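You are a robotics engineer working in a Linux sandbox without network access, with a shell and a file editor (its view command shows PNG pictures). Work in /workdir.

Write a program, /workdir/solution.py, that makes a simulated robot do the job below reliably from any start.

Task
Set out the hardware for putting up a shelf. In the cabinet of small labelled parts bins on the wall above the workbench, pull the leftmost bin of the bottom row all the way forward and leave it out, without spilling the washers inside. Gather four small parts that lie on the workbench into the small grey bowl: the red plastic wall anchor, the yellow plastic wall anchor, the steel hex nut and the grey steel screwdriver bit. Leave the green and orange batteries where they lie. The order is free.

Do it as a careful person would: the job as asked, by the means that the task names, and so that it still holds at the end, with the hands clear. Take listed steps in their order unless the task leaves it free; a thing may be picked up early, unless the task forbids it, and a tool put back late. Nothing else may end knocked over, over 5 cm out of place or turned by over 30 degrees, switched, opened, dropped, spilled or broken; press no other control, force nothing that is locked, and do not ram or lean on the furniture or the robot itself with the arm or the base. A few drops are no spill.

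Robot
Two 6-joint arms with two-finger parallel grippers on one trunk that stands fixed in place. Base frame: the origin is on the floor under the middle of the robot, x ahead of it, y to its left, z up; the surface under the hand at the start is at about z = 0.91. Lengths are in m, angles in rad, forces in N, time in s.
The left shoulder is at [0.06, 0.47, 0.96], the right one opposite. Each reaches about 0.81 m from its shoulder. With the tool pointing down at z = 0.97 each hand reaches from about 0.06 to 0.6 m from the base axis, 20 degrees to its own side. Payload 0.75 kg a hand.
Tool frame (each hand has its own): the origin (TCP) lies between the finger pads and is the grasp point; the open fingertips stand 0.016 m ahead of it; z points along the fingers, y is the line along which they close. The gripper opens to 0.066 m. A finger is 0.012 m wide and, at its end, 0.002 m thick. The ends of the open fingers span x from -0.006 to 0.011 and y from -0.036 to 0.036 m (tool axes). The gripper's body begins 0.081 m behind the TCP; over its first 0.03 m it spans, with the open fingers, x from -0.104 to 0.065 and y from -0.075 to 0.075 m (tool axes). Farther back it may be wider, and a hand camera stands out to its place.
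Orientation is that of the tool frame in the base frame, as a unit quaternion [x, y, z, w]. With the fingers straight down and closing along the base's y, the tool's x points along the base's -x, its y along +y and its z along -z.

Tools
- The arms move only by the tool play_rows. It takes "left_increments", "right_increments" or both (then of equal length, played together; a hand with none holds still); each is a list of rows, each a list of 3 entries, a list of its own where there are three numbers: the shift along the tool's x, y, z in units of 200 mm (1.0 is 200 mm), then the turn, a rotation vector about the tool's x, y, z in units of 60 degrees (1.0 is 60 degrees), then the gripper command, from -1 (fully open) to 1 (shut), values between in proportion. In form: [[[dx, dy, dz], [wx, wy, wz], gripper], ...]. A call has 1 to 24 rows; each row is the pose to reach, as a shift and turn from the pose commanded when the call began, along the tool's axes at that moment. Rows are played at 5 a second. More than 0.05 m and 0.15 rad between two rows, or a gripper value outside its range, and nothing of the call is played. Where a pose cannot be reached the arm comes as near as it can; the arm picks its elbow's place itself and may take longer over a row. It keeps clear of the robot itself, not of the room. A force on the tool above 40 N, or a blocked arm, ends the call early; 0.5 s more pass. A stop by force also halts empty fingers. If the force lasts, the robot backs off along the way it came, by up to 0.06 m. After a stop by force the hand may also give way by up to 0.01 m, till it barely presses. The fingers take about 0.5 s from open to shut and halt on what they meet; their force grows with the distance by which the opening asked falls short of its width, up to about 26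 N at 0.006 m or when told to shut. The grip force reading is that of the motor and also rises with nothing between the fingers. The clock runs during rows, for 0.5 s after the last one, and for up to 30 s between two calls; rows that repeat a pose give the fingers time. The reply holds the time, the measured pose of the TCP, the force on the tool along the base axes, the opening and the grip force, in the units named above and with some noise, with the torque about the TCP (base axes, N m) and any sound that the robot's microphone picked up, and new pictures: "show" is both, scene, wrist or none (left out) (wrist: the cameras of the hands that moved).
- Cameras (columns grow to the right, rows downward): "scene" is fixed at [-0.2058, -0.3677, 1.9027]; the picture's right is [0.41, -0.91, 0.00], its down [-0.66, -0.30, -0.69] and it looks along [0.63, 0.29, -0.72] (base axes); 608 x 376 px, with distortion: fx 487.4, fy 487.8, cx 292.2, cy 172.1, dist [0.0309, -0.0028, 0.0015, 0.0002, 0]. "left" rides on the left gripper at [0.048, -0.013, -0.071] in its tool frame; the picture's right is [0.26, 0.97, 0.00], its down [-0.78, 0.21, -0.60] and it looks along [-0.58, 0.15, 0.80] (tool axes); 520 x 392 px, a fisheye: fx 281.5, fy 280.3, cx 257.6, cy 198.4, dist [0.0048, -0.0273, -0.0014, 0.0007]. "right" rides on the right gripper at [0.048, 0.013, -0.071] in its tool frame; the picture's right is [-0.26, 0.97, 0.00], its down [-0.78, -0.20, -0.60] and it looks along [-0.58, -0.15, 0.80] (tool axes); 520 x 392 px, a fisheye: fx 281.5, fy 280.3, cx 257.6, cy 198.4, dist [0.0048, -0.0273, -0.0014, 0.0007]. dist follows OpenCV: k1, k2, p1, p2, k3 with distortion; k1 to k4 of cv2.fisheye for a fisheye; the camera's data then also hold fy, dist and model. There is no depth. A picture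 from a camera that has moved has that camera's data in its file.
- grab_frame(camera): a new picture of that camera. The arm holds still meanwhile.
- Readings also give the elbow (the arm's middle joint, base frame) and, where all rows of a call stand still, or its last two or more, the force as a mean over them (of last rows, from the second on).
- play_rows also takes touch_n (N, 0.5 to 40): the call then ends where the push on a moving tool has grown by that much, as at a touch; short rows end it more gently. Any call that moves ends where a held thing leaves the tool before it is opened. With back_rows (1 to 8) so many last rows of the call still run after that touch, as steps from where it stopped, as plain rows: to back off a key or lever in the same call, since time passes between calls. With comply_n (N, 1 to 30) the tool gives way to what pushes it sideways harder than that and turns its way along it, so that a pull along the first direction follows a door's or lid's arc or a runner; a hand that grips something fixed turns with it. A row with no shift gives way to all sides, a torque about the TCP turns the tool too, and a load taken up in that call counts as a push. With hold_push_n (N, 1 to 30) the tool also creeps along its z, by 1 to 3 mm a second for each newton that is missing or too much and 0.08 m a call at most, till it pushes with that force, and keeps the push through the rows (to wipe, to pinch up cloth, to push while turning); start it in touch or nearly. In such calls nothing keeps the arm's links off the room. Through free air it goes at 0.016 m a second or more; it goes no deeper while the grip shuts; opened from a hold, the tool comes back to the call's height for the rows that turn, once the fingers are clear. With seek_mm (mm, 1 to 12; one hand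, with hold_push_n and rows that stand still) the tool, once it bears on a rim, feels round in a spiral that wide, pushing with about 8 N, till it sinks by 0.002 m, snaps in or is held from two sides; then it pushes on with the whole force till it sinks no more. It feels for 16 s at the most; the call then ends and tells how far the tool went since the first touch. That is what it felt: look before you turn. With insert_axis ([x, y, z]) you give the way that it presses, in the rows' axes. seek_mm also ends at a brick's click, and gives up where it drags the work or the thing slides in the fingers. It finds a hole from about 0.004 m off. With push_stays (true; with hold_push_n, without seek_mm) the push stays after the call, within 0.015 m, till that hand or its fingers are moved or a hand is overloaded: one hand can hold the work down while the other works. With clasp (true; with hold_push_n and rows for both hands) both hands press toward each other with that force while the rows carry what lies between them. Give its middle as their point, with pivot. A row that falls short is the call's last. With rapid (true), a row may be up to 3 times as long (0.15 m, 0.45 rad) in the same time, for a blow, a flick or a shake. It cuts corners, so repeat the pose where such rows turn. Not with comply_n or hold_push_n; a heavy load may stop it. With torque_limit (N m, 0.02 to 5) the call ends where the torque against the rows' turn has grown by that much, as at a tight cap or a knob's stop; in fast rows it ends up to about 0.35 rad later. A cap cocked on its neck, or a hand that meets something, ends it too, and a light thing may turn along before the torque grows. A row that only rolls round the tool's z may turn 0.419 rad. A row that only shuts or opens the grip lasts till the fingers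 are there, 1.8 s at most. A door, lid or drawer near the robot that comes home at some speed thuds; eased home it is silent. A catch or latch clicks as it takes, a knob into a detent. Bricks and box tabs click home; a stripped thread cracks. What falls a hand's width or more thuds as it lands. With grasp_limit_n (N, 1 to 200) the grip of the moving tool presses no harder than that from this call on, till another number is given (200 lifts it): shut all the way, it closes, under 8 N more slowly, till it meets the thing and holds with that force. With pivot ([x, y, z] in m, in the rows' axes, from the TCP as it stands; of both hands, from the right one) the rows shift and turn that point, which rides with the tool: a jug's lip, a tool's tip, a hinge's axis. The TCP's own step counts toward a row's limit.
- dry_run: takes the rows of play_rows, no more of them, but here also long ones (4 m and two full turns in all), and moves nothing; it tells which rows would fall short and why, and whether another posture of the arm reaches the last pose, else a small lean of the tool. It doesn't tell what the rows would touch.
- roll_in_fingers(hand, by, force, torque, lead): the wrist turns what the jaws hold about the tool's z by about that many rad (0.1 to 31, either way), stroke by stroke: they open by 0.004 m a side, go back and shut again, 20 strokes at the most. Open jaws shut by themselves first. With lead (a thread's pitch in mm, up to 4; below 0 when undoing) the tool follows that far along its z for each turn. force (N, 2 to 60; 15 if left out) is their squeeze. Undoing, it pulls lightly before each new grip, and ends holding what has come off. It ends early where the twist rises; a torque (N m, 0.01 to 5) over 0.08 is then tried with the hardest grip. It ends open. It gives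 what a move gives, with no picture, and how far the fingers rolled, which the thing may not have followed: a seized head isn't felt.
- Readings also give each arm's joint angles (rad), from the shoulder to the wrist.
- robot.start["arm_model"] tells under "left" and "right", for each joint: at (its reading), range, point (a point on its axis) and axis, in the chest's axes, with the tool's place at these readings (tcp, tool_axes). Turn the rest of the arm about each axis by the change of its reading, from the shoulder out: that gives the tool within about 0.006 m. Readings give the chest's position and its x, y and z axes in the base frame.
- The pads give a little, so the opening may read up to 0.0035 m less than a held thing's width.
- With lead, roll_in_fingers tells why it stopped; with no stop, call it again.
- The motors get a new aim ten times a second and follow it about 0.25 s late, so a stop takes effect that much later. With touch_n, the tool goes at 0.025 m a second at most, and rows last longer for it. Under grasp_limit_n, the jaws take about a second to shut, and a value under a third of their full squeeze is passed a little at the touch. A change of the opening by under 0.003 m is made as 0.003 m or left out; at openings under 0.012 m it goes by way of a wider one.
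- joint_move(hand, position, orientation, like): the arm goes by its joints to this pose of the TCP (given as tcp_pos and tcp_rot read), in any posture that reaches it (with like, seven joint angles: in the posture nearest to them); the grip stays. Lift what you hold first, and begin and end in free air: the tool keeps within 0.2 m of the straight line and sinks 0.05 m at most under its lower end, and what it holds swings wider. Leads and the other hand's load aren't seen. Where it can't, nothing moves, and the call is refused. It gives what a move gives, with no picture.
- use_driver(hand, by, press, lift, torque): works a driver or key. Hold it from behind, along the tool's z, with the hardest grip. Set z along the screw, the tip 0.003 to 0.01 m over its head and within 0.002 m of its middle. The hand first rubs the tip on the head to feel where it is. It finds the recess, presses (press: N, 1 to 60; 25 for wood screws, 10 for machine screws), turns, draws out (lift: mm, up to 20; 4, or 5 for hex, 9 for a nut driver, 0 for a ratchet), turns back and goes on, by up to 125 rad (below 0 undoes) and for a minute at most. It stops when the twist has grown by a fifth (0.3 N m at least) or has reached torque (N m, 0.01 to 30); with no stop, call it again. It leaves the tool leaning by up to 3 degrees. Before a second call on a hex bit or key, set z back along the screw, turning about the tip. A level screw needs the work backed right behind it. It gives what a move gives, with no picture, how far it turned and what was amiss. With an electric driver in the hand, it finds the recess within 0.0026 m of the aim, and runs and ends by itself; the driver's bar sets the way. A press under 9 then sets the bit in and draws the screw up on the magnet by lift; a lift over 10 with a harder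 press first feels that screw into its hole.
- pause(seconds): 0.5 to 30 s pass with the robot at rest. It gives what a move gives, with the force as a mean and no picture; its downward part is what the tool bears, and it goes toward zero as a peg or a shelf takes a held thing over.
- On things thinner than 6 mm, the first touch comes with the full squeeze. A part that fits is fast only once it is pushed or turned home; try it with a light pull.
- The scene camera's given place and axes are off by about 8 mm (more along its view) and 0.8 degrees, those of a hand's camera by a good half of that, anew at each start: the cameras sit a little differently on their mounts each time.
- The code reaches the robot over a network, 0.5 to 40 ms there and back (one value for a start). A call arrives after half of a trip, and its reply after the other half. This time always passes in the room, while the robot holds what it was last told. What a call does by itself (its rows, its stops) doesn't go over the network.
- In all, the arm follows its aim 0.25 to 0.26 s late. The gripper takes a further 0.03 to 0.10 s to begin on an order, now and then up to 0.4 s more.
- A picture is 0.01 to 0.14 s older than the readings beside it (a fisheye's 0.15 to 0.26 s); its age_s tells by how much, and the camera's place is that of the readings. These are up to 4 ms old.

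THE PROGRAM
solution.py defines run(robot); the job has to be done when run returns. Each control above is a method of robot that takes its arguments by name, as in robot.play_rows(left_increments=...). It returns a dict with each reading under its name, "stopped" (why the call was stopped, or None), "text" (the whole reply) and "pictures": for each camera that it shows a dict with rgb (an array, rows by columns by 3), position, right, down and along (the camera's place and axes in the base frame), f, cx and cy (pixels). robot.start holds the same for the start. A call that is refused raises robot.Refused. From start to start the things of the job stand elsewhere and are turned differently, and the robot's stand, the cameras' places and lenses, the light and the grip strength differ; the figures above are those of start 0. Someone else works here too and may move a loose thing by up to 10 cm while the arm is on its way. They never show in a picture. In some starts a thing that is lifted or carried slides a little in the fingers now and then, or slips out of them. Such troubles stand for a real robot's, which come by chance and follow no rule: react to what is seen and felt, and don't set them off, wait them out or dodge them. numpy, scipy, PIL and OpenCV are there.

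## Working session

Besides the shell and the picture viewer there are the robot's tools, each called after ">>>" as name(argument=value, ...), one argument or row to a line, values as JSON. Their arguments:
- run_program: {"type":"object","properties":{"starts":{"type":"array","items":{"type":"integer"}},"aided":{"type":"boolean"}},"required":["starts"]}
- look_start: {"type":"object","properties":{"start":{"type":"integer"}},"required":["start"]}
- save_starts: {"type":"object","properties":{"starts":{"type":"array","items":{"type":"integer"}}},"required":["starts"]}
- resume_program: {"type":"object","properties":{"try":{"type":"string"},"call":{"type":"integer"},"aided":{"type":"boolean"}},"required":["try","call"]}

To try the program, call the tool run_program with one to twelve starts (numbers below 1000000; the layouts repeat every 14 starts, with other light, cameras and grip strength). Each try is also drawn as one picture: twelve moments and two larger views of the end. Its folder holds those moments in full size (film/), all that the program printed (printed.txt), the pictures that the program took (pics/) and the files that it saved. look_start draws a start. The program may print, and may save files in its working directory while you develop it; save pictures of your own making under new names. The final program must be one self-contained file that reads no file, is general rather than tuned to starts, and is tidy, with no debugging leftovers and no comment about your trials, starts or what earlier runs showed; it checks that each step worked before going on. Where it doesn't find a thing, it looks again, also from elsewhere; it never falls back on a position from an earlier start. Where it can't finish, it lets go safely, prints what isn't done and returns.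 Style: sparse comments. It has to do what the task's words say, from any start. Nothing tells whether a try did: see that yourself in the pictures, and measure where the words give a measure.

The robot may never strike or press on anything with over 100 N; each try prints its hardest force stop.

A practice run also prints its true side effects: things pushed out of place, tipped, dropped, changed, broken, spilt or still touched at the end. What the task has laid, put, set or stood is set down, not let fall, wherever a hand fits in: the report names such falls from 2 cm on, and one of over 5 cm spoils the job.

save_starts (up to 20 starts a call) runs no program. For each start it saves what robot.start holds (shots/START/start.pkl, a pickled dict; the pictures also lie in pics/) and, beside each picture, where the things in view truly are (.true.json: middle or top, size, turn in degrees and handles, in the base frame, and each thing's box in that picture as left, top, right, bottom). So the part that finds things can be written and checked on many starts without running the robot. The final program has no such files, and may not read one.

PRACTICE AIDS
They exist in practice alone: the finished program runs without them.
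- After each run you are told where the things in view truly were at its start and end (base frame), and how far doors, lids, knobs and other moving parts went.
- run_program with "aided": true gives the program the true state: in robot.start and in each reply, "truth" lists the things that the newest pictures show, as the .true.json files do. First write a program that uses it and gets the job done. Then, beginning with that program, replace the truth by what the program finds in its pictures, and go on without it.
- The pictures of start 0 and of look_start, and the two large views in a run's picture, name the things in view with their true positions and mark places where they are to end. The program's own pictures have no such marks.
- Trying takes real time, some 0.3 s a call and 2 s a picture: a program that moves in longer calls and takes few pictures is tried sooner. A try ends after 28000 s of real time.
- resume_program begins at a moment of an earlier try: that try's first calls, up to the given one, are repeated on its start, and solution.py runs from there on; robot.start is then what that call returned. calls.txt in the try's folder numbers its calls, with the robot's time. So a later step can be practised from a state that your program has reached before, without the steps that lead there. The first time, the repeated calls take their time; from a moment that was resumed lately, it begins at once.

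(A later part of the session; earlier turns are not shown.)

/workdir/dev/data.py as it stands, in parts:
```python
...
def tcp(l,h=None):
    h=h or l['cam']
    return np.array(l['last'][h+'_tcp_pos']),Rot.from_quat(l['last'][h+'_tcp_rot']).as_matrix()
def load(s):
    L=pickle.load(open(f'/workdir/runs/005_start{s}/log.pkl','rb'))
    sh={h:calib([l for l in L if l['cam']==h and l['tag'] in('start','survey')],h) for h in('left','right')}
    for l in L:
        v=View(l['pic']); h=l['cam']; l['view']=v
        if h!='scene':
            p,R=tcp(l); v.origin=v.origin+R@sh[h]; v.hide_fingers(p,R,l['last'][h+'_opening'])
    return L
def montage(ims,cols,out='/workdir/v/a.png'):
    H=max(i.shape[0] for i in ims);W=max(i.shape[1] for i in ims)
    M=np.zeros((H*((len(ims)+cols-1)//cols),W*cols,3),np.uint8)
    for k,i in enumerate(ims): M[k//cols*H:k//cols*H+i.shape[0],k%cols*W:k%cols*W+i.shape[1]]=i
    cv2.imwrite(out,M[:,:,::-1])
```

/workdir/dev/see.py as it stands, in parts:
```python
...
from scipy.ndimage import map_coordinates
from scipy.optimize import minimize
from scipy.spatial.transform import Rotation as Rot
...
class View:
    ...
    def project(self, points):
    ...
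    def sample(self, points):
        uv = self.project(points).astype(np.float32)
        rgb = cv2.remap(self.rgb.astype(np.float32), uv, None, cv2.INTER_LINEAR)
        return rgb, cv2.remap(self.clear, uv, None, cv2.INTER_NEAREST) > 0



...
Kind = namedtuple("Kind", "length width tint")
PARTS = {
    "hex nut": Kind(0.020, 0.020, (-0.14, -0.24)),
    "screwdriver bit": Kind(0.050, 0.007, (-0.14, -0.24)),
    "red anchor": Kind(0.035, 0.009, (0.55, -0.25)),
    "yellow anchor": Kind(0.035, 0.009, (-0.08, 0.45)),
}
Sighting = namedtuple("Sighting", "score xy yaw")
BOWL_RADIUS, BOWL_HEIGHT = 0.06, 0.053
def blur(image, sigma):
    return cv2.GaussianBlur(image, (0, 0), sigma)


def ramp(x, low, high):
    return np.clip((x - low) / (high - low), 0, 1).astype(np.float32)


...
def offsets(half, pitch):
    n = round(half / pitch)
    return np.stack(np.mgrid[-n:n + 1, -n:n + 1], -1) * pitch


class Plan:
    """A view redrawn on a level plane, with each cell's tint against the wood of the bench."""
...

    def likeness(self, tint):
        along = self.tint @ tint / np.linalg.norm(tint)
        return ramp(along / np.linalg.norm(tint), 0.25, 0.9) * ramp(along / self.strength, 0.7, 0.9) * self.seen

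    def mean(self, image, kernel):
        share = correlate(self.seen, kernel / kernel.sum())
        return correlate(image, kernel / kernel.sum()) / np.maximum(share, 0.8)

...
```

```bash
cd /workdir && python3 - <<'E'
s=open('dev/see.py').read()
s=s[:s.index('    def likeness')]
s=s.replace('''    "hex nut": Kind(0.020, 0.020, (-0.14, -0.24)),
    "screwdriver bit": Kind(0.050, 0.007, (-0.14, -0.24)),''','''    "hex nut": Kind(0.020, 0.020, GREY),
    "screwdriver bit": Kind(0.050, 0.007, GREY),''').replace('PARTS = {','GREY = (-0.14, -0.24)\nPARTS = {')
s+='''        self.free = self.seen - self.taken + 0.4 * (1 - self.seen)

    def likeness(self, tint):
        along = self.tint @ tint / np.linalg.norm(tint)
        return ramp(along / np.linalg.norm(tint), 0.25, 0.9) * ramp(along / self.strength, 0.7, 0.9) * self.seen

    def peaks(self, score, least, apart):
        score, found = score.copy(), []
        while score.max() > least:
            at = np.unravel_index(score.argmax(), score.shape)
            found.append(at)
            score[np.linalg.norm(self.xy - self.xy[at], axis=2) < apart] = 0
        return found


def mean_over(image, region):
    return cv2.filter2D(image, -1, np.float32(region / region.sum()), borderType=cv2.BORDER_CONSTANT)


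def beyond(cells, kind, yaw):
    """How far cells lie beyond the ends and beyond the sides of a part."""
    return (np.abs(cells @ heading(yaw)) - kind.length / 2,
            np.abs(cells @ heading(yaw + np.pi / 2)) - kind.width / 2)


def heading(yaw):
    return np.array([np.cos(yaw), np.sin(yaw)])


def find_parts(plan, name, least=0.6):
    """Places where the part's colour fills its outline and bare wood surrounds it, best first."""
    kind = PARTS[name]
    colour = plan.likeness(kind.tint)
    if colour.sum() * plan.pitch ** 2 < 0.3 * kind.length * kind.width:
        return []
    body = colour + 0.4 * (1 - plan.seen)
    cells = offsets(kind.length / 2 + 0.01, plan.pitch)
    yaws = np.arange(18) * np.pi / 18
    if name == "hex nut":
        r = np.linalg.norm(cells, axis=2)
        scores = [mean_over(body, (r > 0.006) & (r < 0.009))
                  - 1.5 * (1 - mean_over(plan.free, (r > 0.014) & (r < 0.019)))]
    else:
        scores = []
        for yaw in yaws:
            a, b = beyond(cells, kind, yaw)
            around = (a < 0) * (b > 0.002) * (b < 0.006) + 2.0 * (a > 0.005) * (a < 0.01) * (b < 0)
            scores.append(mean_over(body, (a < -0.002) & (b < -0.001)) - 1.6 * (1 - mean_over(plan.free, around)))
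    best, turn = np.max(scores, 0), np.argmax(scores, 0)
    return [Sighting(best[at], *refine(plan, name, plan.xy[at], yaws[turn[at]])) for at in plan.peaks(best, least, 0.025)]


def refine(plan, name, xy, yaw):
    """Centre of a part, and the direction of its length or of a pair of its flats."""
    kind = PARTS[name]
    near = (np.linalg.norm(plan.xy - xy, axis=2) < kind.length) & (plan.seen > 0)
    cells, depth = plan.xy[near], (plan.tint @ kind.tint)[near]
    for _ in range(4):
        r = np.linalg.norm(cells - xy, axis=1)
        a, b = beyond(cells - xy, kind, yaw)
        inside = r < 0.0135 if name == "hex nut" else (a < 0.005) & (b < 0.0025)
        weight = ramp(depth / np.percentile(depth[inside], 80), 0.4, 0.7) * inside + 1e-9
        if name == "hex nut":
            weight[r < 0.007] = 1
        xy = np.average(cells, 0, weight)
        z = (cells - xy) @ [1, 1j]
        order = 6 if name == "hex nut" else 2
        yaw = np.angle(np.sum(weight * z ** order)) / order
    return xy, yaw


def find_bowl(plan):
    """A grey disc of the bowl's width, in a plan at the height of its rim."""
    r = np.linalg.norm(offsets(BOWL_RADIUS + 0.008, plan.pitch), axis=2) - BOWL_RADIUS
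    grey = plan.likeness(GREY) * ramp(plan.light, 3.6, 4.1)

    def share(region):
        seen = mean_over(plan.seen, region)
        return mean_over(grey, region) / np.maximum(seen, 0.4)

    score = np.minimum(share(r < -0.015), share((r > -0.006) & (r < 0))) - share((r > 0.001) & (r < 0.007))
    return [Sighting(score[at], plan.xy[at], 0) for at in plan.peaks(score, 0.45, 0.1)]
'''
open('dev/see.py','w').write(s)
E
cat > t10.py <<'E'
import sys,time; sys.path.insert(0,'dev')
from data import *
def truth(l,s):
    T={}
    for t in l['truth']:
        n=t['name']
        if n=='wall anchor': n='red anchor' if t['centre'][1]<(0.108 if s!=6 else 0.05) else 'yellow anchor'
        if n=='driver bit': n='screwdriver bit'
        if n in PARTS or n=='small bowl': T[n]=t
    return T
def wrap(a,p): return (a+p/2)%p-p/2
if __name__=='__main__':
  for s in (1,3,6,9,13,17):
    L=load(s); out={}; fl=[]; bw=[]; lo=[]
    for i,l in enumerate(L):
        tag=l['tag'].split()[0]
        if l['cam']=='scene' or tag=='cab': continue
        p,_=tcp(l); T=truth(l,s)
        if tag in('start','survey','hover','bowl','out'):
            f=find_bowl(Plan(l['view'],np.array([0.42,p[1]]),0.3,0.0015,BOWL_HEIGHT))
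            bw.append(tag[0]+':'+','.join(f"{g.score:.2f}({np.linalg.norm(g.xy-T['small bowl']['centre'][:2])*1000:.0f})" if 'small bowl' in T else f'F{g.score:.2f}' for g in f))
        if tag in('start','survey','hover'):
            t0=time.time()
            plan=Plan(l['view'],np.array([0.42,p[1]]),0.25,0.00125)
            for n in PARTS:
                for f in find_parts(plan,n,0.5):
                    e=f.xy-T[n]['centre'][:2] if n in T else np.array([9,9])
                    if np.linalg.norm(e)<0.04: out.setdefault(n[:3],[]).append(f"{f.score:.2f}")
                    elif 0.23<f.xy[0]<0.6: fl.append(f"{i}{n[:3]} {f.score:.2f}@{f.xy[0]:.2f},{f.xy[1]:.2f}")
            dt=time.time()-t0
        if tag in('low','touch'):
            n=min((n for n in T if n in PARTS),key=lambda n:np.linalg.norm(p-T[n]['centre']))
            f=find_parts(Plan(l['view'],p,0.06,0.0005),n,0.3)
            lo.append(f"{tag[0]} {n[:3]} "+(f"{f[0].score:.2f} {((f[0].xy-T[n]['centre'][:2])*1000).round(1)} {wrap(np.degrees(f[0].yaw)-T[n]['yaw']-(90 if n!='hex nut' else 0),60 if n=='hex nut' else 180):.0f}" if f else 'NONE'))
    print(s,{k:' '.join(v) for k,v in out.items()},'\n  FALSE',fl,'\n  bowl',' '.join(b for b in bw if len(b)>2 or b[0] in 'bo'),'\n  ',' | '.join(lo))
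  print(dt)
E
python3 t10.py
```

```text
1 {'scr': '0.99 0.99 0.92 0.99 0.99', 'yel': '0.94 0.98 0.85 0.98', 'hex': '1.00 0.99 1.00', 'red': '0.82 0.93 0.94'} 
  FALSE ['2scr 0.72@0.46,0.46', '2scr 0.70@0.51,0.46', '2scr 0.57@0.53,0.46'] 
  bowl s:0.48(20) s:0.73(15) s:0.51(15) h:0.50(122) b:0.76(8) o:0.77(7),0.48(172) h:0.52(141) b:0.72(7) o:0.75(7) h:0.57(162) b:0.79(4) o:0.82(4) b:0.75(4) o:0.83(4) 
   l hex 1.00 [-4.5  3.6] 28 | t hex 0.81 [-2.2  0.6] 27 | l scr 0.99 [-5.7  7. ] -1 | t scr 0.98 [-4.3  3.4] -2 | l red 0.92 [-1.7  2.3] -1 | t red 0.89 [-0.2  2.7] -1 | l yel 0.99 [-2.3 -0.8] -2 | t yel 0.97 [-2.   2.2] -1
3 {'hex': '0.94 0.74 0.97 1.00', 'scr': '0.86 0.97 0.71 0.82', 'yel': '0.93 0.86 0.93', 'red': '0.92 0.91 0.93'} 
  FALSE ['4scr 0.54@0.26,-0.16'] 
  bowl s:0.53(10) s:0.82(13) s:0.61(27) h:0.47(254) b:0.88(6) o:0.91(7) h:0.67(14) b:0.89(7) o:0.91(8) h:0.56(12) b:0.87(11),0.58(304) o:0.95(11) b:0.88(7),0.59(320),0.52(344) o:0.92(11) 
   l hex 0.98 [2.1 3. ] -27 | t hex 0.75 [1.4 2.2] -27 | l scr 0.90 [-1.6  5.3] 2 | t scr 0.97 [-1.4  6.4] 2 | l red 0.94 [-5.5  3.6] -1 | t red 0.79 [-4.1  4. ] -1 | l yel 0.99 [-4.1 -2.7] 0 | t yel 0.93 [-2.9  2. ] 2
6 {'hex': '0.96 0.66 1.00', 'scr': '0.99 0.96 1.00', 'red': '0.88 0.83', 'yel': '0.96 0.99 1.00'} 
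  FALSE ['2scr 0.65@0.46,0.39', '2scr 0.62@0.50,0.39', '2scr 0.61@0.52,0.39', '2scr 0.58@0.55,0.39', '2scr 0.50@0.57,0.39'] 
  bowl s:0.92(7) s:0.94(7) b:0.90(3) o:0.92(3) h:0.90(3) b:0.92(3) o:0.90(4),0.50(173) b: b: o:0.69(18),0.50(319) b: b:0.63(25) o:0.53(16) 
   l hex 1.00 [ 0.1 -0.1] 29 | t hex 0.80 [ 1.7 -1.4] 29 | l scr 1.00 [-0.6 -2.1] -2 | t scr 1.00 [ 0.3 -2.7] -1 | l red 0.86 [4.3 7.9] 0 | t red 0.66 [5.4 6. ] 1 | l yel 0.44 [ 7.1 10.7] 6 | t yel 0.67 [3.6 6.3] 1
9 {'hex': '1.00 1.00 0.98 1.00', 'scr': '0.94 0.92 0.97', 'red': '0.91 0.86 0.90', 'yel': '0.80 0.88 0.84'} 
  FALSE ['2scr 0.72@0.47,0.47', '2scr 0.68@0.53,0.48', '2scr 0.66@0.49,0.47', '2scr 0.62@0.55,0.48', '2scr 0.56@0.46,0.47'] 
  bowl s:0.48(15) s:0.91(3) s:0.48(8) b:0.95(2) o:0.98(2),0.46(168) b:0.96(2) o:0.98(2) h:0.72(4) b:0.94(6),0.56(355) o:0.92(6) h:0.47(15) b:0.89(6),0.46(357) o:0.90(7) 
   l hex 0.99 [ 2.  -0.2] -30 | t hex 0.77 [3.1 0. ] -30 | l scr 0.99 [1.1 0.7] 0 | t scr 0.97 [ 1.2 -0.4] -0 | l red 0.76 [-2.1 -5. ] 1 | t red 0.75 [-1.9 -4.4] 1 | l yel 0.91 [-2.  -4.2] -0 | t yel 0.85 [-2.8 -2.3] -0
13 {'hex': '0.99 0.94 0.92 1.00', 'scr': '0.76 0.97 0.98 0.95 0.98', 'yel': '0.95 0.99 0.98', 'red': '0.98'} 
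  FALSE ['2scr 0.57@0.51,0.38', '2scr 0.55@0.53,0.38', '3scr 0.52@0.25,-0.13'] 
  bowl s:0.91(7) s:0.91(10) s:0.54(548) h:0.48(376) b:0.90(3) o:0.89(4) h:0.86(2) b:0.91(3) o:0.90(4) b: b:0.69(24) o:0.69(16) b:0.69(24) o:0.64(18) 
   l hex 1.00 [-0.2 -0.6] 28 | t hex 0.81 [ 1.3 -1.9] 27 | l scr 0.98 [-0.9  0.4] -2 | t scr 0.97 [0.4 0.1] -2 | l red 0.99 [-0.7 -6.7] 2 | t red 0.99 [-1.4 -4.5] 2 | l yel 1.00 [-0.7 -5.6] 2 | t yel 1.00 [-0.9 -2.9] 3
17 {'hex': '0.72 0.98 1.00', 'scr': '0.80 0.94 0.74 0.75', 'yel': '0.90 0.81 0.89', 'red': '0.93 0.91 0.91'} 
  FALSE ['4hex 0.52@0.52,-0.17', '12hex 0.51@0.28,-0.01'] 
  bowl s:0.46(11) s:0.77(14) b:0.91(7) o:0.92(7) h:0.70(15) b:0.86(6) o:0.94(8) h:0.57(12) b:0.86(8),0.61(309),0.50(358) o:0.92(9) b:0.87(6),0.55(322),0.53(351) o:0.90(8) 
   l hex 0.98 [2.6 2.6] -27 | t hex 0.77 [1.  1.8] -27 | l scr 0.75 [-2.5  5.8] 3 | t scr 0.77 [-3.3  4.4] 1 | l red 0.88 [-5.2  4.4] 0 | t red 0.73 [-4.7  5.1] 0 | l yel 0.99 [-4.1 -5.2] 0 | t yel 0.96 [-2.8 -0. ] 1
1.165436029434204
```

```bash
cd /workdir && cat > t11.py <<'E'
import sys,time; sys.path.insert(0,'dev')
from data import *
ims=[]
for s in (1,3,6,9,13,17):
    L=load(s)
    for l in L:
        if l['tag']!='out': continue
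        p,_=tcp(l)
        f=find_bowl(Plan(l['view'],p,0.12,0.001,BOWL_HEIGHT))
        c=f[0].xy if f else p[:2]
        xy=offsets(0.055,0.0005)+c
        rgb,ok=l['view'].sample(np.dstack([xy,np.full(xy.shape[:2],0.922)]))
        ims.append((rgb*ok[...,None]).astype('u1'))
montage(ims,8)
E
python3 t11.py
```

```text
(no output)
```

View /workdir/v/a.png

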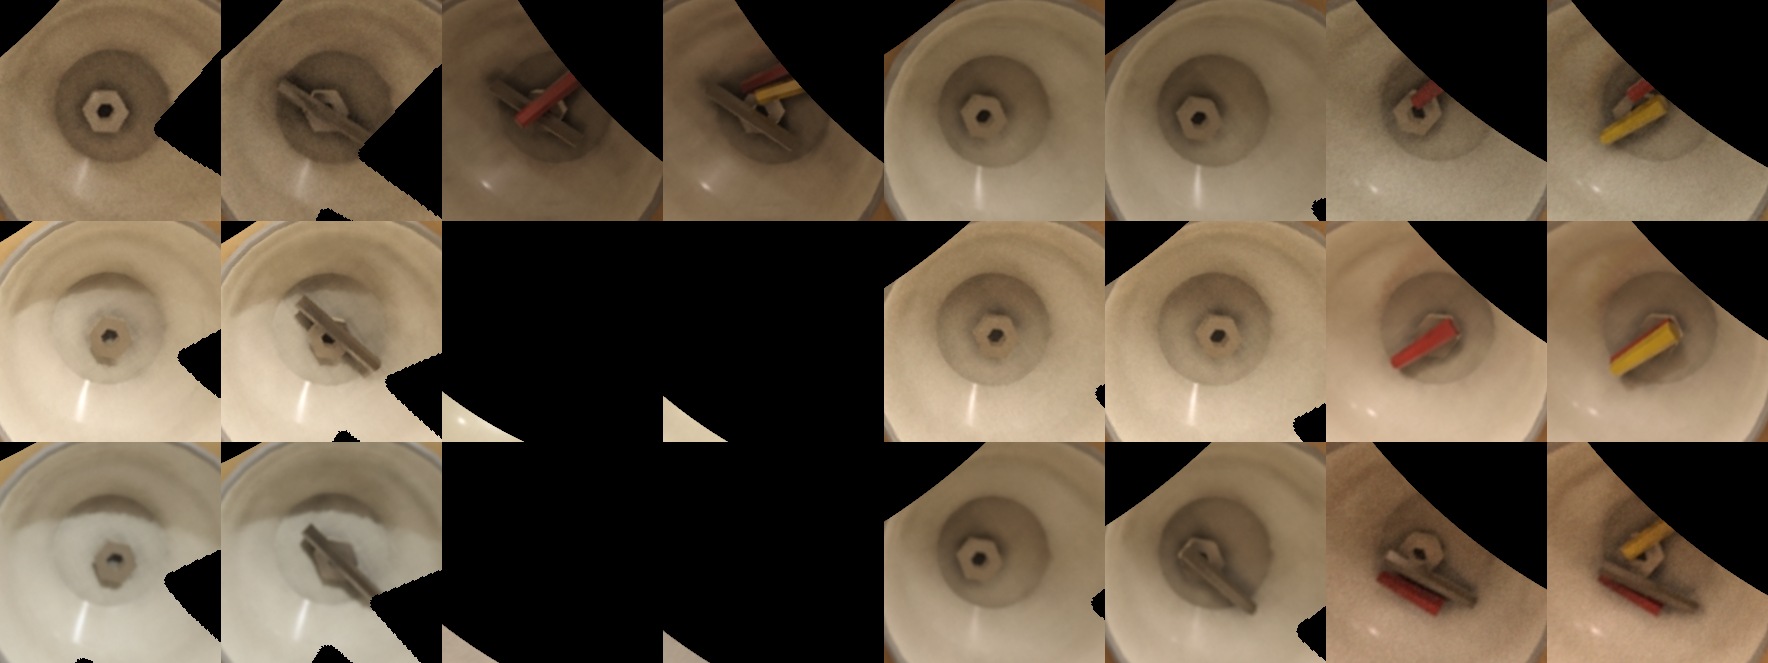

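```bash
cd /workdir && cat >> dev/see.py <<'E'


BIN_WIDTH, BIN_HEIGHT, COLUMN_PITCH, ROW_PITCH, ROWS, COLUMNS = 0.070, 0.049, 0.077, 0.061, 3, 5


def find_cabinet(view, ahead):
    """Score and rough place of the lower left corner of the bins' fronts."""
    pitch = 0.003
    right, up = np.moveaxis(offsets(0.39, pitch)[90:, 100:200], 2, 0)
    on_bins = (up > 0) & (up < ROWS * ROW_PITCH) & (up % ROW_PITCH < BIN_HEIGHT)
    on_rails = (up > -0.006) & (up < ROWS * ROW_PITCH) & ~on_bins
    inside, beside = (right > 0) & (right < COLUMNS * COLUMN_PITCH), (right < -0.03)
    regions = ((on_rails & inside, 1), (on_bins & inside, -1), (on_rails & beside, -0.4), (on_bins & beside, 0.4),
               (on_bins & (right < 0) & (right > -0.007), 0.25), (on_bins & (right > 0) & (right < 0.01), -0.25))
    kernel = sum(weight * region / region.sum() for region, weight in regions).astype(np.float32)
    best = (0, None, None)
    cells = offsets(0.45, pitch)[:, 60:-60]
    for depth in np.arange(-0.08, 0.081, 0.02):
        for roll in np.radians([-5, -2.5, 0, 2.5, 5]):
            turn = Rot.from_rotvec([roll, 0, 0]).as_matrix()
            points = ahead + [depth, 0, 0] + cells @ np.array([[0, -1, 0], [0, 0, 1]]) @ turn.T
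            rgb, seen = view.sample(points)
            light = np.log(rgb[..., 0] + 5) * seen
            dark = ramp(cv2.morphologyEx(light, cv2.MORPH_BLACKHAT, np.ones((9, 9), np.uint8)), 0.3, 0.9) * seen
            score = cv2.filter2D(dark, -1, kernel, anchor=(30, 40), borderType=cv2.BORDER_CONSTANT)
            at = np.unravel_index(score.argmax(), score.shape)
            if score[at] > best[0]:
                best = (score[at], points[at], roll)
    return best


def fit_edges(view, light, edges, place, start, reaches):
    """Parameters that lay the edges, with the bright side on their left, onto the picture."""
    t = np.linspace(0.08, 0.92, 12)[:, None, None]
    edges = np.array(edges, float)
    points = (edges[:, 0] * (1 - t) + edges[:, 1] * t).reshape(-1, 3)
    onward = points + 0.01 * np.tile(edges[:, 1] - edges[:, 0], (len(t), 1))
    x = np.array(start, float)
    for reach in reaches:
        uv = view.project(place(x, points))
        normal = (view.project(place(x, onward)) - uv) @ [[0, -1], [1, 0]]
        normal /= np.linalg.norm(normal, axis=1, keepdims=True) + 1e-12
        steps = np.arange(-reach - 1, reach + 1.1, 0.5)
        probes = np.float32(uv[:, None] + steps[:, None] * normal[:, None])
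        profile = cv2.remap(light, probes, None, cv2.INTER_LINEAR)
        clear = cv2.remap(view.clear, probes, None, cv2.INTER_NEAREST).all(1)
        rise = profile[:, 4:] - profile[:, :-4]
        good = clear & (rise.max(1) > 0.15)
        if good.sum() < 20:
            return x, 0.0
        weight = np.maximum(rise - 0.7 * rise.max(1, keepdims=True), 0)[good]
        found = uv[good] + normal[good] * (weight @ steps[2:-2] / weight.sum(1))[:, None]
        fit = least_squares(lambda x: np.sum((view.project(place(x, points[good])) - found) * normal[good], 1),
                            x, loss="cauchy", x_scale=0.001)
        x = fit.x
    return x, np.sum(np.abs(fit.fun) < 1.2) / clear.sum()


def bin_edges(column, row, out=0.0):
    left, low = -column * COLUMN_PITCH, row * ROW_PITCH
    right, high = left - BIN_WIDTH, low + BIN_HEIGHT
    corners = [(-out, right, high), (-out, left, high), (-out, left, low), (-out, right, low)]
    return [corners[0:2], corners[2:4]] + ([corners[1:3]] * 2 if column == 0 else [])


def posed(x, points):
    return Rot.from_rotvec(x[3:6]).apply(points) + x[:3]
E
sed -i 's/from scipy.optimize import minimize/from scipy.optimize import least_squares, minimize/' dev/see.py
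cat > t12.py <<'E'
import sys,time; sys.path.insert(0,'dev')
from data import *
ims=[];D=[]
for s in (1,3,6,9,13,17):
    L=load(s); L=[l for l in L if l['tag'].startswith('cab')]
    hd=np.array([t for t in L[1]['truth'] if 'drawer' in t['name']][0]['handles'][0])
    t0=time.time()
    sc,c,roll=find_cabinet(L[0]['view'],np.array([0.78,-0.55,1.2]))
    print(s,round(sc,2),c-hd,roll,round(time.time()-t0,1))
    x=np.r_[c,roll,0,0]
    for l in L[:4]:
        v=l['view']; light=blur(np.log(v.rgb[...,1].astype('f4')+10),0.7)
        E=[e for c in range(4) for r in range(3) for e in bin_edges(c,r)]
        x,q=fit_edges(v,light,E,posed,x,(7,5,3,2) if l is L[0] else (12,8,5,3,2))
        R=Rot.from_rotvec(x[3:]); cam=R.inv().apply(v.origin-x[:3]); p,Rt=tcp(l)
        print('  ',l['tag'],((x[:3]-hd)*1000).round(1),np.degrees(x[3:]).round(1),round(q,2),'tcp rel',(R.inv().apply(p-x[:3])*1000).round(1),'corner by tcp',((p-R.inv().apply(p-x[:3])-hd)*1000).round(1))
        im=v.rgb.copy()
        for e in E: cv2.polylines(im,[(v.project(posed(x,np.linspace(*e,6)))*16).astype('i4')],False,(0,255,0),1,cv2.LINE_AA,4)
        ims.append(im[::-1,::-1][:330,100:])
montage(ims[::2],4)
E
python3 t12.py
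```

```text
1 0.53 [ 0.003   0.032  -0.0094] 0.04363323129985824 0.7
   cab far [ 4.9 33.5 -8. ] [ 3.1 -0.7 -0.2] 0.88 tcp rel [-261.3  -26.4   67.9] corner by tcp [  4.   31.  -12.7]
   cab mid [ 9.1 29.3 -9.4] [ 3.1 -0.4 -0.2] 0.97 tcp rel [-108.1  -26.7   28.7] corner by tcp [  8.9  28.1 -11.6]
   cab near [ 10.3  28.7 -10.2] [ 3.1 -0.7  0.2] 0.97 tcp rel [-54.5 -27.2  16.5] corner by tcp [ 10.2  27.7 -12.4]
   cab at [10.8 29.6 -9.9] [ 3.  -0.5  0.6] 0.87 tcp rel [-19.2 -28.3  16.4] corner by tcp [ 10.9  28.6 -11.6]
3 0.49 [ 0.003   0.0366 -0.0001] -0.04363323129985824 0.6
   cab far [ 2.4 37.4 -2.8] [-2.9 -1.7  1.1] 0.75 tcp rel [-256.3  -83.5   70.4] corner by tcp [ 2.  35.8 -6.3]
   cab mid [ 7.1 39.6 -5.4] [-2.9 -2.   1.7] 1.0 tcp rel [-106.9  -42.8   34.1] corner by tcp [ 7.2 38.1 -7. ]
   cab near [ 8.6 39.1 -7.4] [-2.8 -2.5  1.7] 0.97 tcp rel [-50.5 -35.9  10.9] corner by tcp [ 9.2 38.2 -7.9]
   cab at [-31.3  25.6  -8.1] [-3.1 30.5  0.5] 0.4 tcp rel [ 13.8 -25.2  19.8] corner by tcp [-22.6  26.6 -16.6]
6 0.26 [ 0.003   0.0393 -0.0164] 0.04363323129985824 0.7
   cab far [  4.8  37.3 -18.8] [ 1.6 -0.   0. ] 0.76 tcp rel [-260.4   73.9   75.7] corner by tcp [  4.7  35.  -17. ]
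   cab mid [ 10.4  33.6 -14.5] [ 1.8  0.3 -0.1] 1.0 tcp rel [-108.7  -29.3   34.1] corner by tcp [ 10.5  32.8 -14.8]
   cab near [ 11.7  33.7 -14.5] [ 1.7 -0.1  0.1] 0.99 tcp rel [-58.8 -34.8  21.3] corner by tcp [ 11.7  33.  -15.6]
   cab at [ 11.9  33.8 -14.2] [1.6 0.4 0. ] 0.97 tcp rel [-19.2 -33.6  19.5] corner by tcp [ 12.   33.2 -15. ]
9 0.55 [ 0.003  0.038 -0.011] 0.0 0.7
   cab far [  5.1  38.3 -12.9] [-0.6 -0.6  0.7] 0.91 tcp rel [-261.4  -30.4   81.8] corner by tcp [  4.6  36.1 -15.4]
   cab mid [  9.3  37.5 -12.9] [-0.6  0.1  0.7] 0.98 tcp rel [-108.8  -35.1   39.7] corner by tcp [  9.8  36.5 -12.3]
   cab near [  9.9  36.7 -13.2] [-0.5 -0.2  1. ] 1.0 tcp rel [-54.6 -35.8  16.3] corner by tcp [ 10.5  35.9 -13.1]
   cab at [  5.6 129.5 -14.1] [-0.6 -0.   1.4] 0.69 tcp rel [ -15.8 -129.3   19.4] corner by tcp [  8.7 129.3 -12.7]
13 0.26 [ 0.003   0.0364 -0.0195] 0.04363323129985824 0.6
   cab far [  1.9  37.3 -18.9] [ 2.4 -0.3 -0.7] 0.79 tcp rel [-259.1   66.8   80.1] corner by tcp [  2.3  37.  -17.3]
   cab mid [  8.5  33.  -12.3] [ 2.8  0.4 -0.4] 0.96 tcp rel [-106.2  -33.    38.4] corner by tcp [  8.5  32.  -13.1]
   cab near [  9.1  32.2 -13. ] [ 2.6  0.5 -0.2] 0.94 tcp rel [-55.5 -31.7  17.5] corner by tcp [  9.2  31.6 -13.9]
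   cab at [  9.   32.9 -12.6] [ 2.4  1.1 -0.5] 0.85 tcp rel [-17.3 -31.8  17.1] corner by tcp [  9.1  32.4 -13.6]
17 0.39 [0.003  0.0577 0.0019] -0.04363323129985824 0.7
   cab far [-143.8  583.8  -35.7] [-2.5 -0.7  0.8] 0.45 tcp rel [-123.5 -628.2   74.9] corner by tcp [-136.   585.9  -10.2]
   cab mid [-143.8  583.8  -35.7] [-2.5 -0.7  0.8] 0.0 tcp rel [  35.4 -584.8   42.1] corner by tcp [-136.2  586.7  -10.1]
   cab near [-143.8  583.8  -35.7] [-2.5 -0.7  0.8] 0.0 tcp rel [  89.5 -585.2   10.6] corner by tcp [-135.8  586.1   -9.4]
   cab at [-143.8  583.8  -35.7] [-2.5 -0.7  0.8] 0.0 tcp rel [ 127.5 -585.6   13.1] corner by tcp [-135.8  586.8   -8.9]
```

View /workdir/v/a.png

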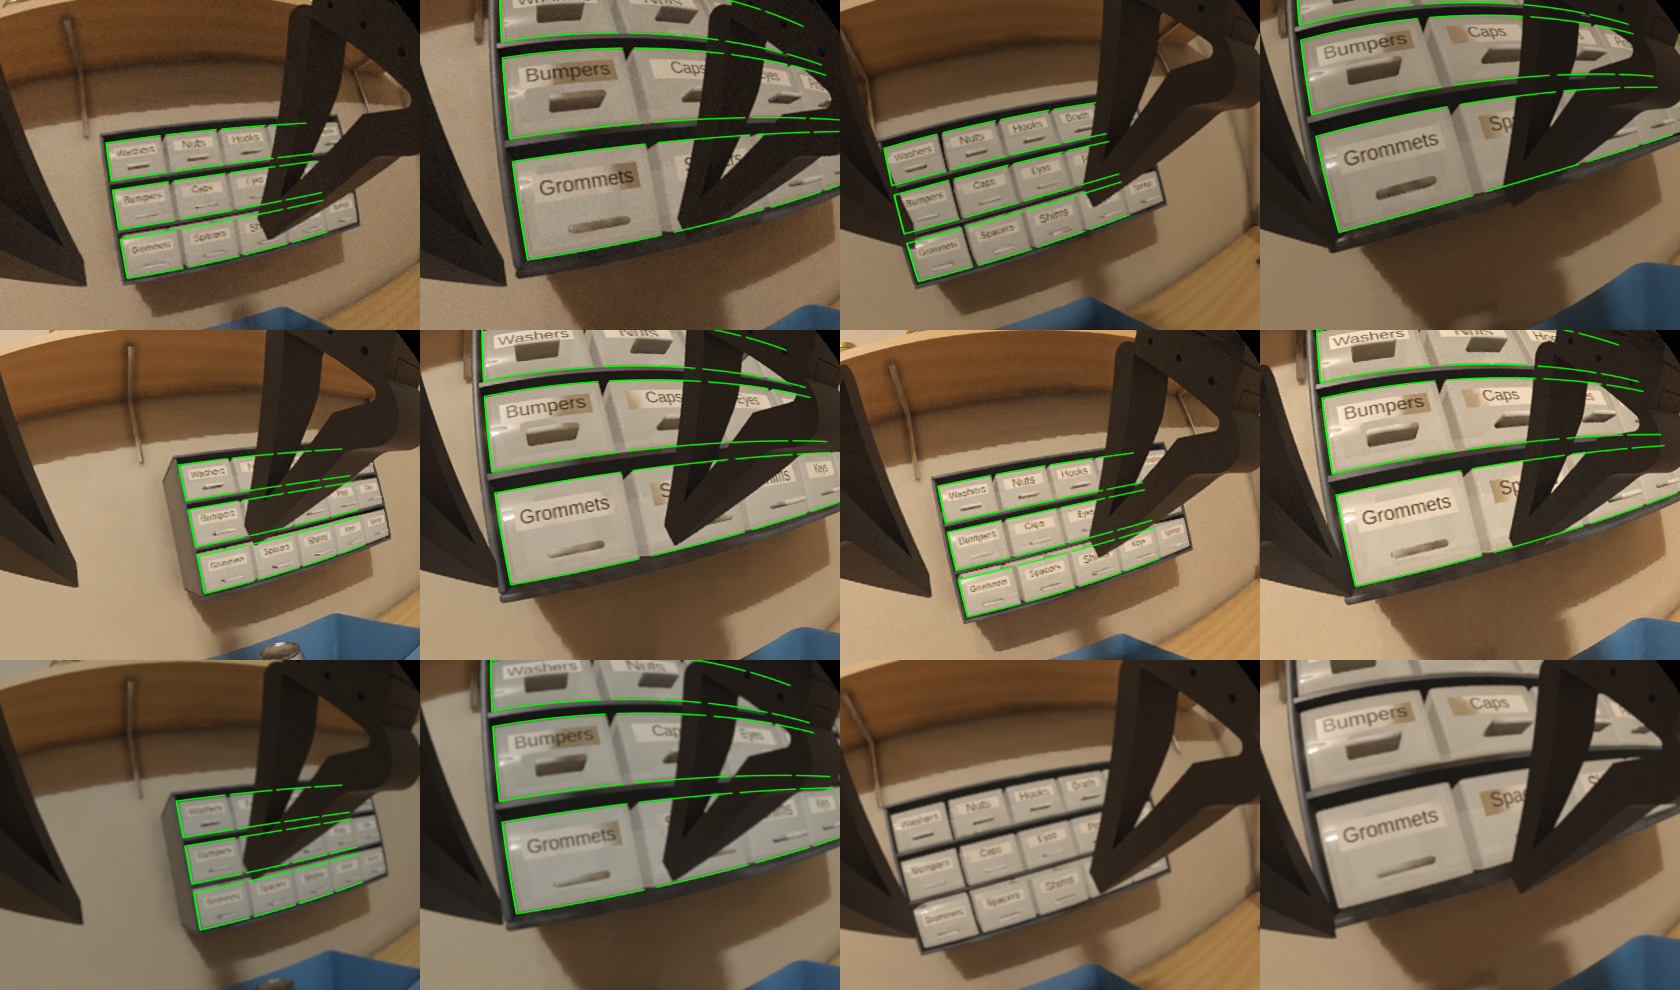

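```bash
cd /workdir && python3 - <<'E'
s=open('dev/see.py').read()
s=s.replace("0.070, 0.049, 0.077, 0.061, 3, 5","0.072, 0.0503, 0.078, 0.0625, 3, 5")
old=s[s.index("        fit = least_squares"):s.index("def bin_edges")]
s=s.replace(old,'''
        def misses(x):
            return np.r_[np.sum((view.project(place(x, points[good])) - found) * normal[good], 1), 20 * (x - start)]

        x = least_squares(misses, x, loss="cauchy", x_scale=0.001).x
        hit = np.zeros(len(points), bool)
        hit[good] = np.abs(misses(x)[:good.sum()]) < 1.2
    return x, hit.reshape(len(t), -1).mean(0), clear.reshape(len(t), -1).mean(0)


''').replace("return x, 0.0","return x, np.zeros(len(edges)), np.ones(len(edges))")
open('dev/see.py','w').write(s)
E
cat > t12.py <<'E'
import sys,time; sys.path.insert(0,'dev')
from data import *
import see
ims=[];D=[]
for s in (1,3,6,9,13):
    L=load(s); L=[l for l in L if l['tag'].startswith('cab')]
    hd=np.array([t for t in L[1]['truth'] if 'drawer' in t['name']][0]['handles'][0])
    sc,c,roll=find_cabinet(L[0]['view'],np.array([0.78,-0.55,1.2]))
    x=np.r_[c,roll,0,0]; o=[]
    for l in L[:3]:
        v=l['view']; light=blur(np.log(v.rgb[...,1].astype('f4')+10),0.7)
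        E=[e for c in range(4) for r in range(3) for e in bin_edges(c,r)]
        x,hit,cl=fit_edges(v,light,E,posed,x,(7,5,3,2) if l is L[0] else (12,8,5,3,2))
        def pl(x,P):
            P=P.copy(); top=(P[:,2]+1e-3)%ROW_PITCH>0.045; P[top,2]+=x[6]; return posed(x,P)
        x2,_,_=fit_edges(v,light,E,pl,np.r_[x,0],(2,2))
        o.append(f"{((x[:3]-hd)*1000).round(1)} {hit.sum()/cl.sum():.2f} dH {x2[6]*1000:.1f}")
        if l is L[0] or s in (3,13): continue
        im=cv2.resize(v.rgb,None,fx=4,fy=4,interpolation=cv2.INTER_CUBIC)
        y0,y1,z0,z1,d=-0.036+0.014,-0.036-0.014,0.0115,0.0145,0.014
        for P in ([(0,y0,z0),(-d,y0,z0),(-d,y1,z0),(0,y1,z0)],[(-d,y0,z1),(-d,y1,z1)],[(-d,y0,z0+.0625),(0,y0,z0+.0625),(0,y1,z0+.0625),(-d,y1,z0+.0625)],[(0,-.072,0),(0,-.072,.0503)]):
            for q in P: cv2.circle(im,tuple((v.project(posed(x,np.array([q])))[0]*4+1.5).round().astype(int)),2,(255,0,0),-1)
        c=(v.project(posed(x,np.array([[0,-.036,.045]])))[0]*4).astype(int)
        ims.append(cv2.getRectSubPix(im,(600,700),(float(c[0]),float(c[1])))[::-1,::-1])
    print(s,round(sc,2),' | '.join(o))
montage(ims,3)
E
python3 t12.py
```

```text
1 0.55 [13.5 33.8 -9.6] 0.88 dH 4.8 | [ 14.   29.6 -10.1] 0.98 dH 0.4 | [ 13.9  29.  -10.7] 0.97 dH 0.4
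3 0.47 [11.1 39.2 -4.2] 0.77 dH 4.6 | [12.  40.3 -5.9] 1.00 dH 0.5 | [12.2 39.7 -7.4] 0.98 dH 0.4
6 0.25 [ 13.6  35.1 -20.5] 0.75 dH 5.8 | [ 15.4  34.  -15.1] 1.00 dH 0.2 | [ 15.5  34.3 -14.8] 0.99 dH 0.2
9 0.54 [ 14.   38.7 -14.8] 0.90 dH 3.5 | [ 14.4  38.  -13.9] 0.99 dH 0.5 | [ 13.7  37.2 -13.6] 1.00 dH 0.2
13 0.23 [ 10.5  35.3 -20.8] 0.79 dH 5.8 | [ 13.5  33.5 -13.2] 0.97 dH 1.0 | [ 13.   32.6 -13.3] 0.94 dH 0.7
```

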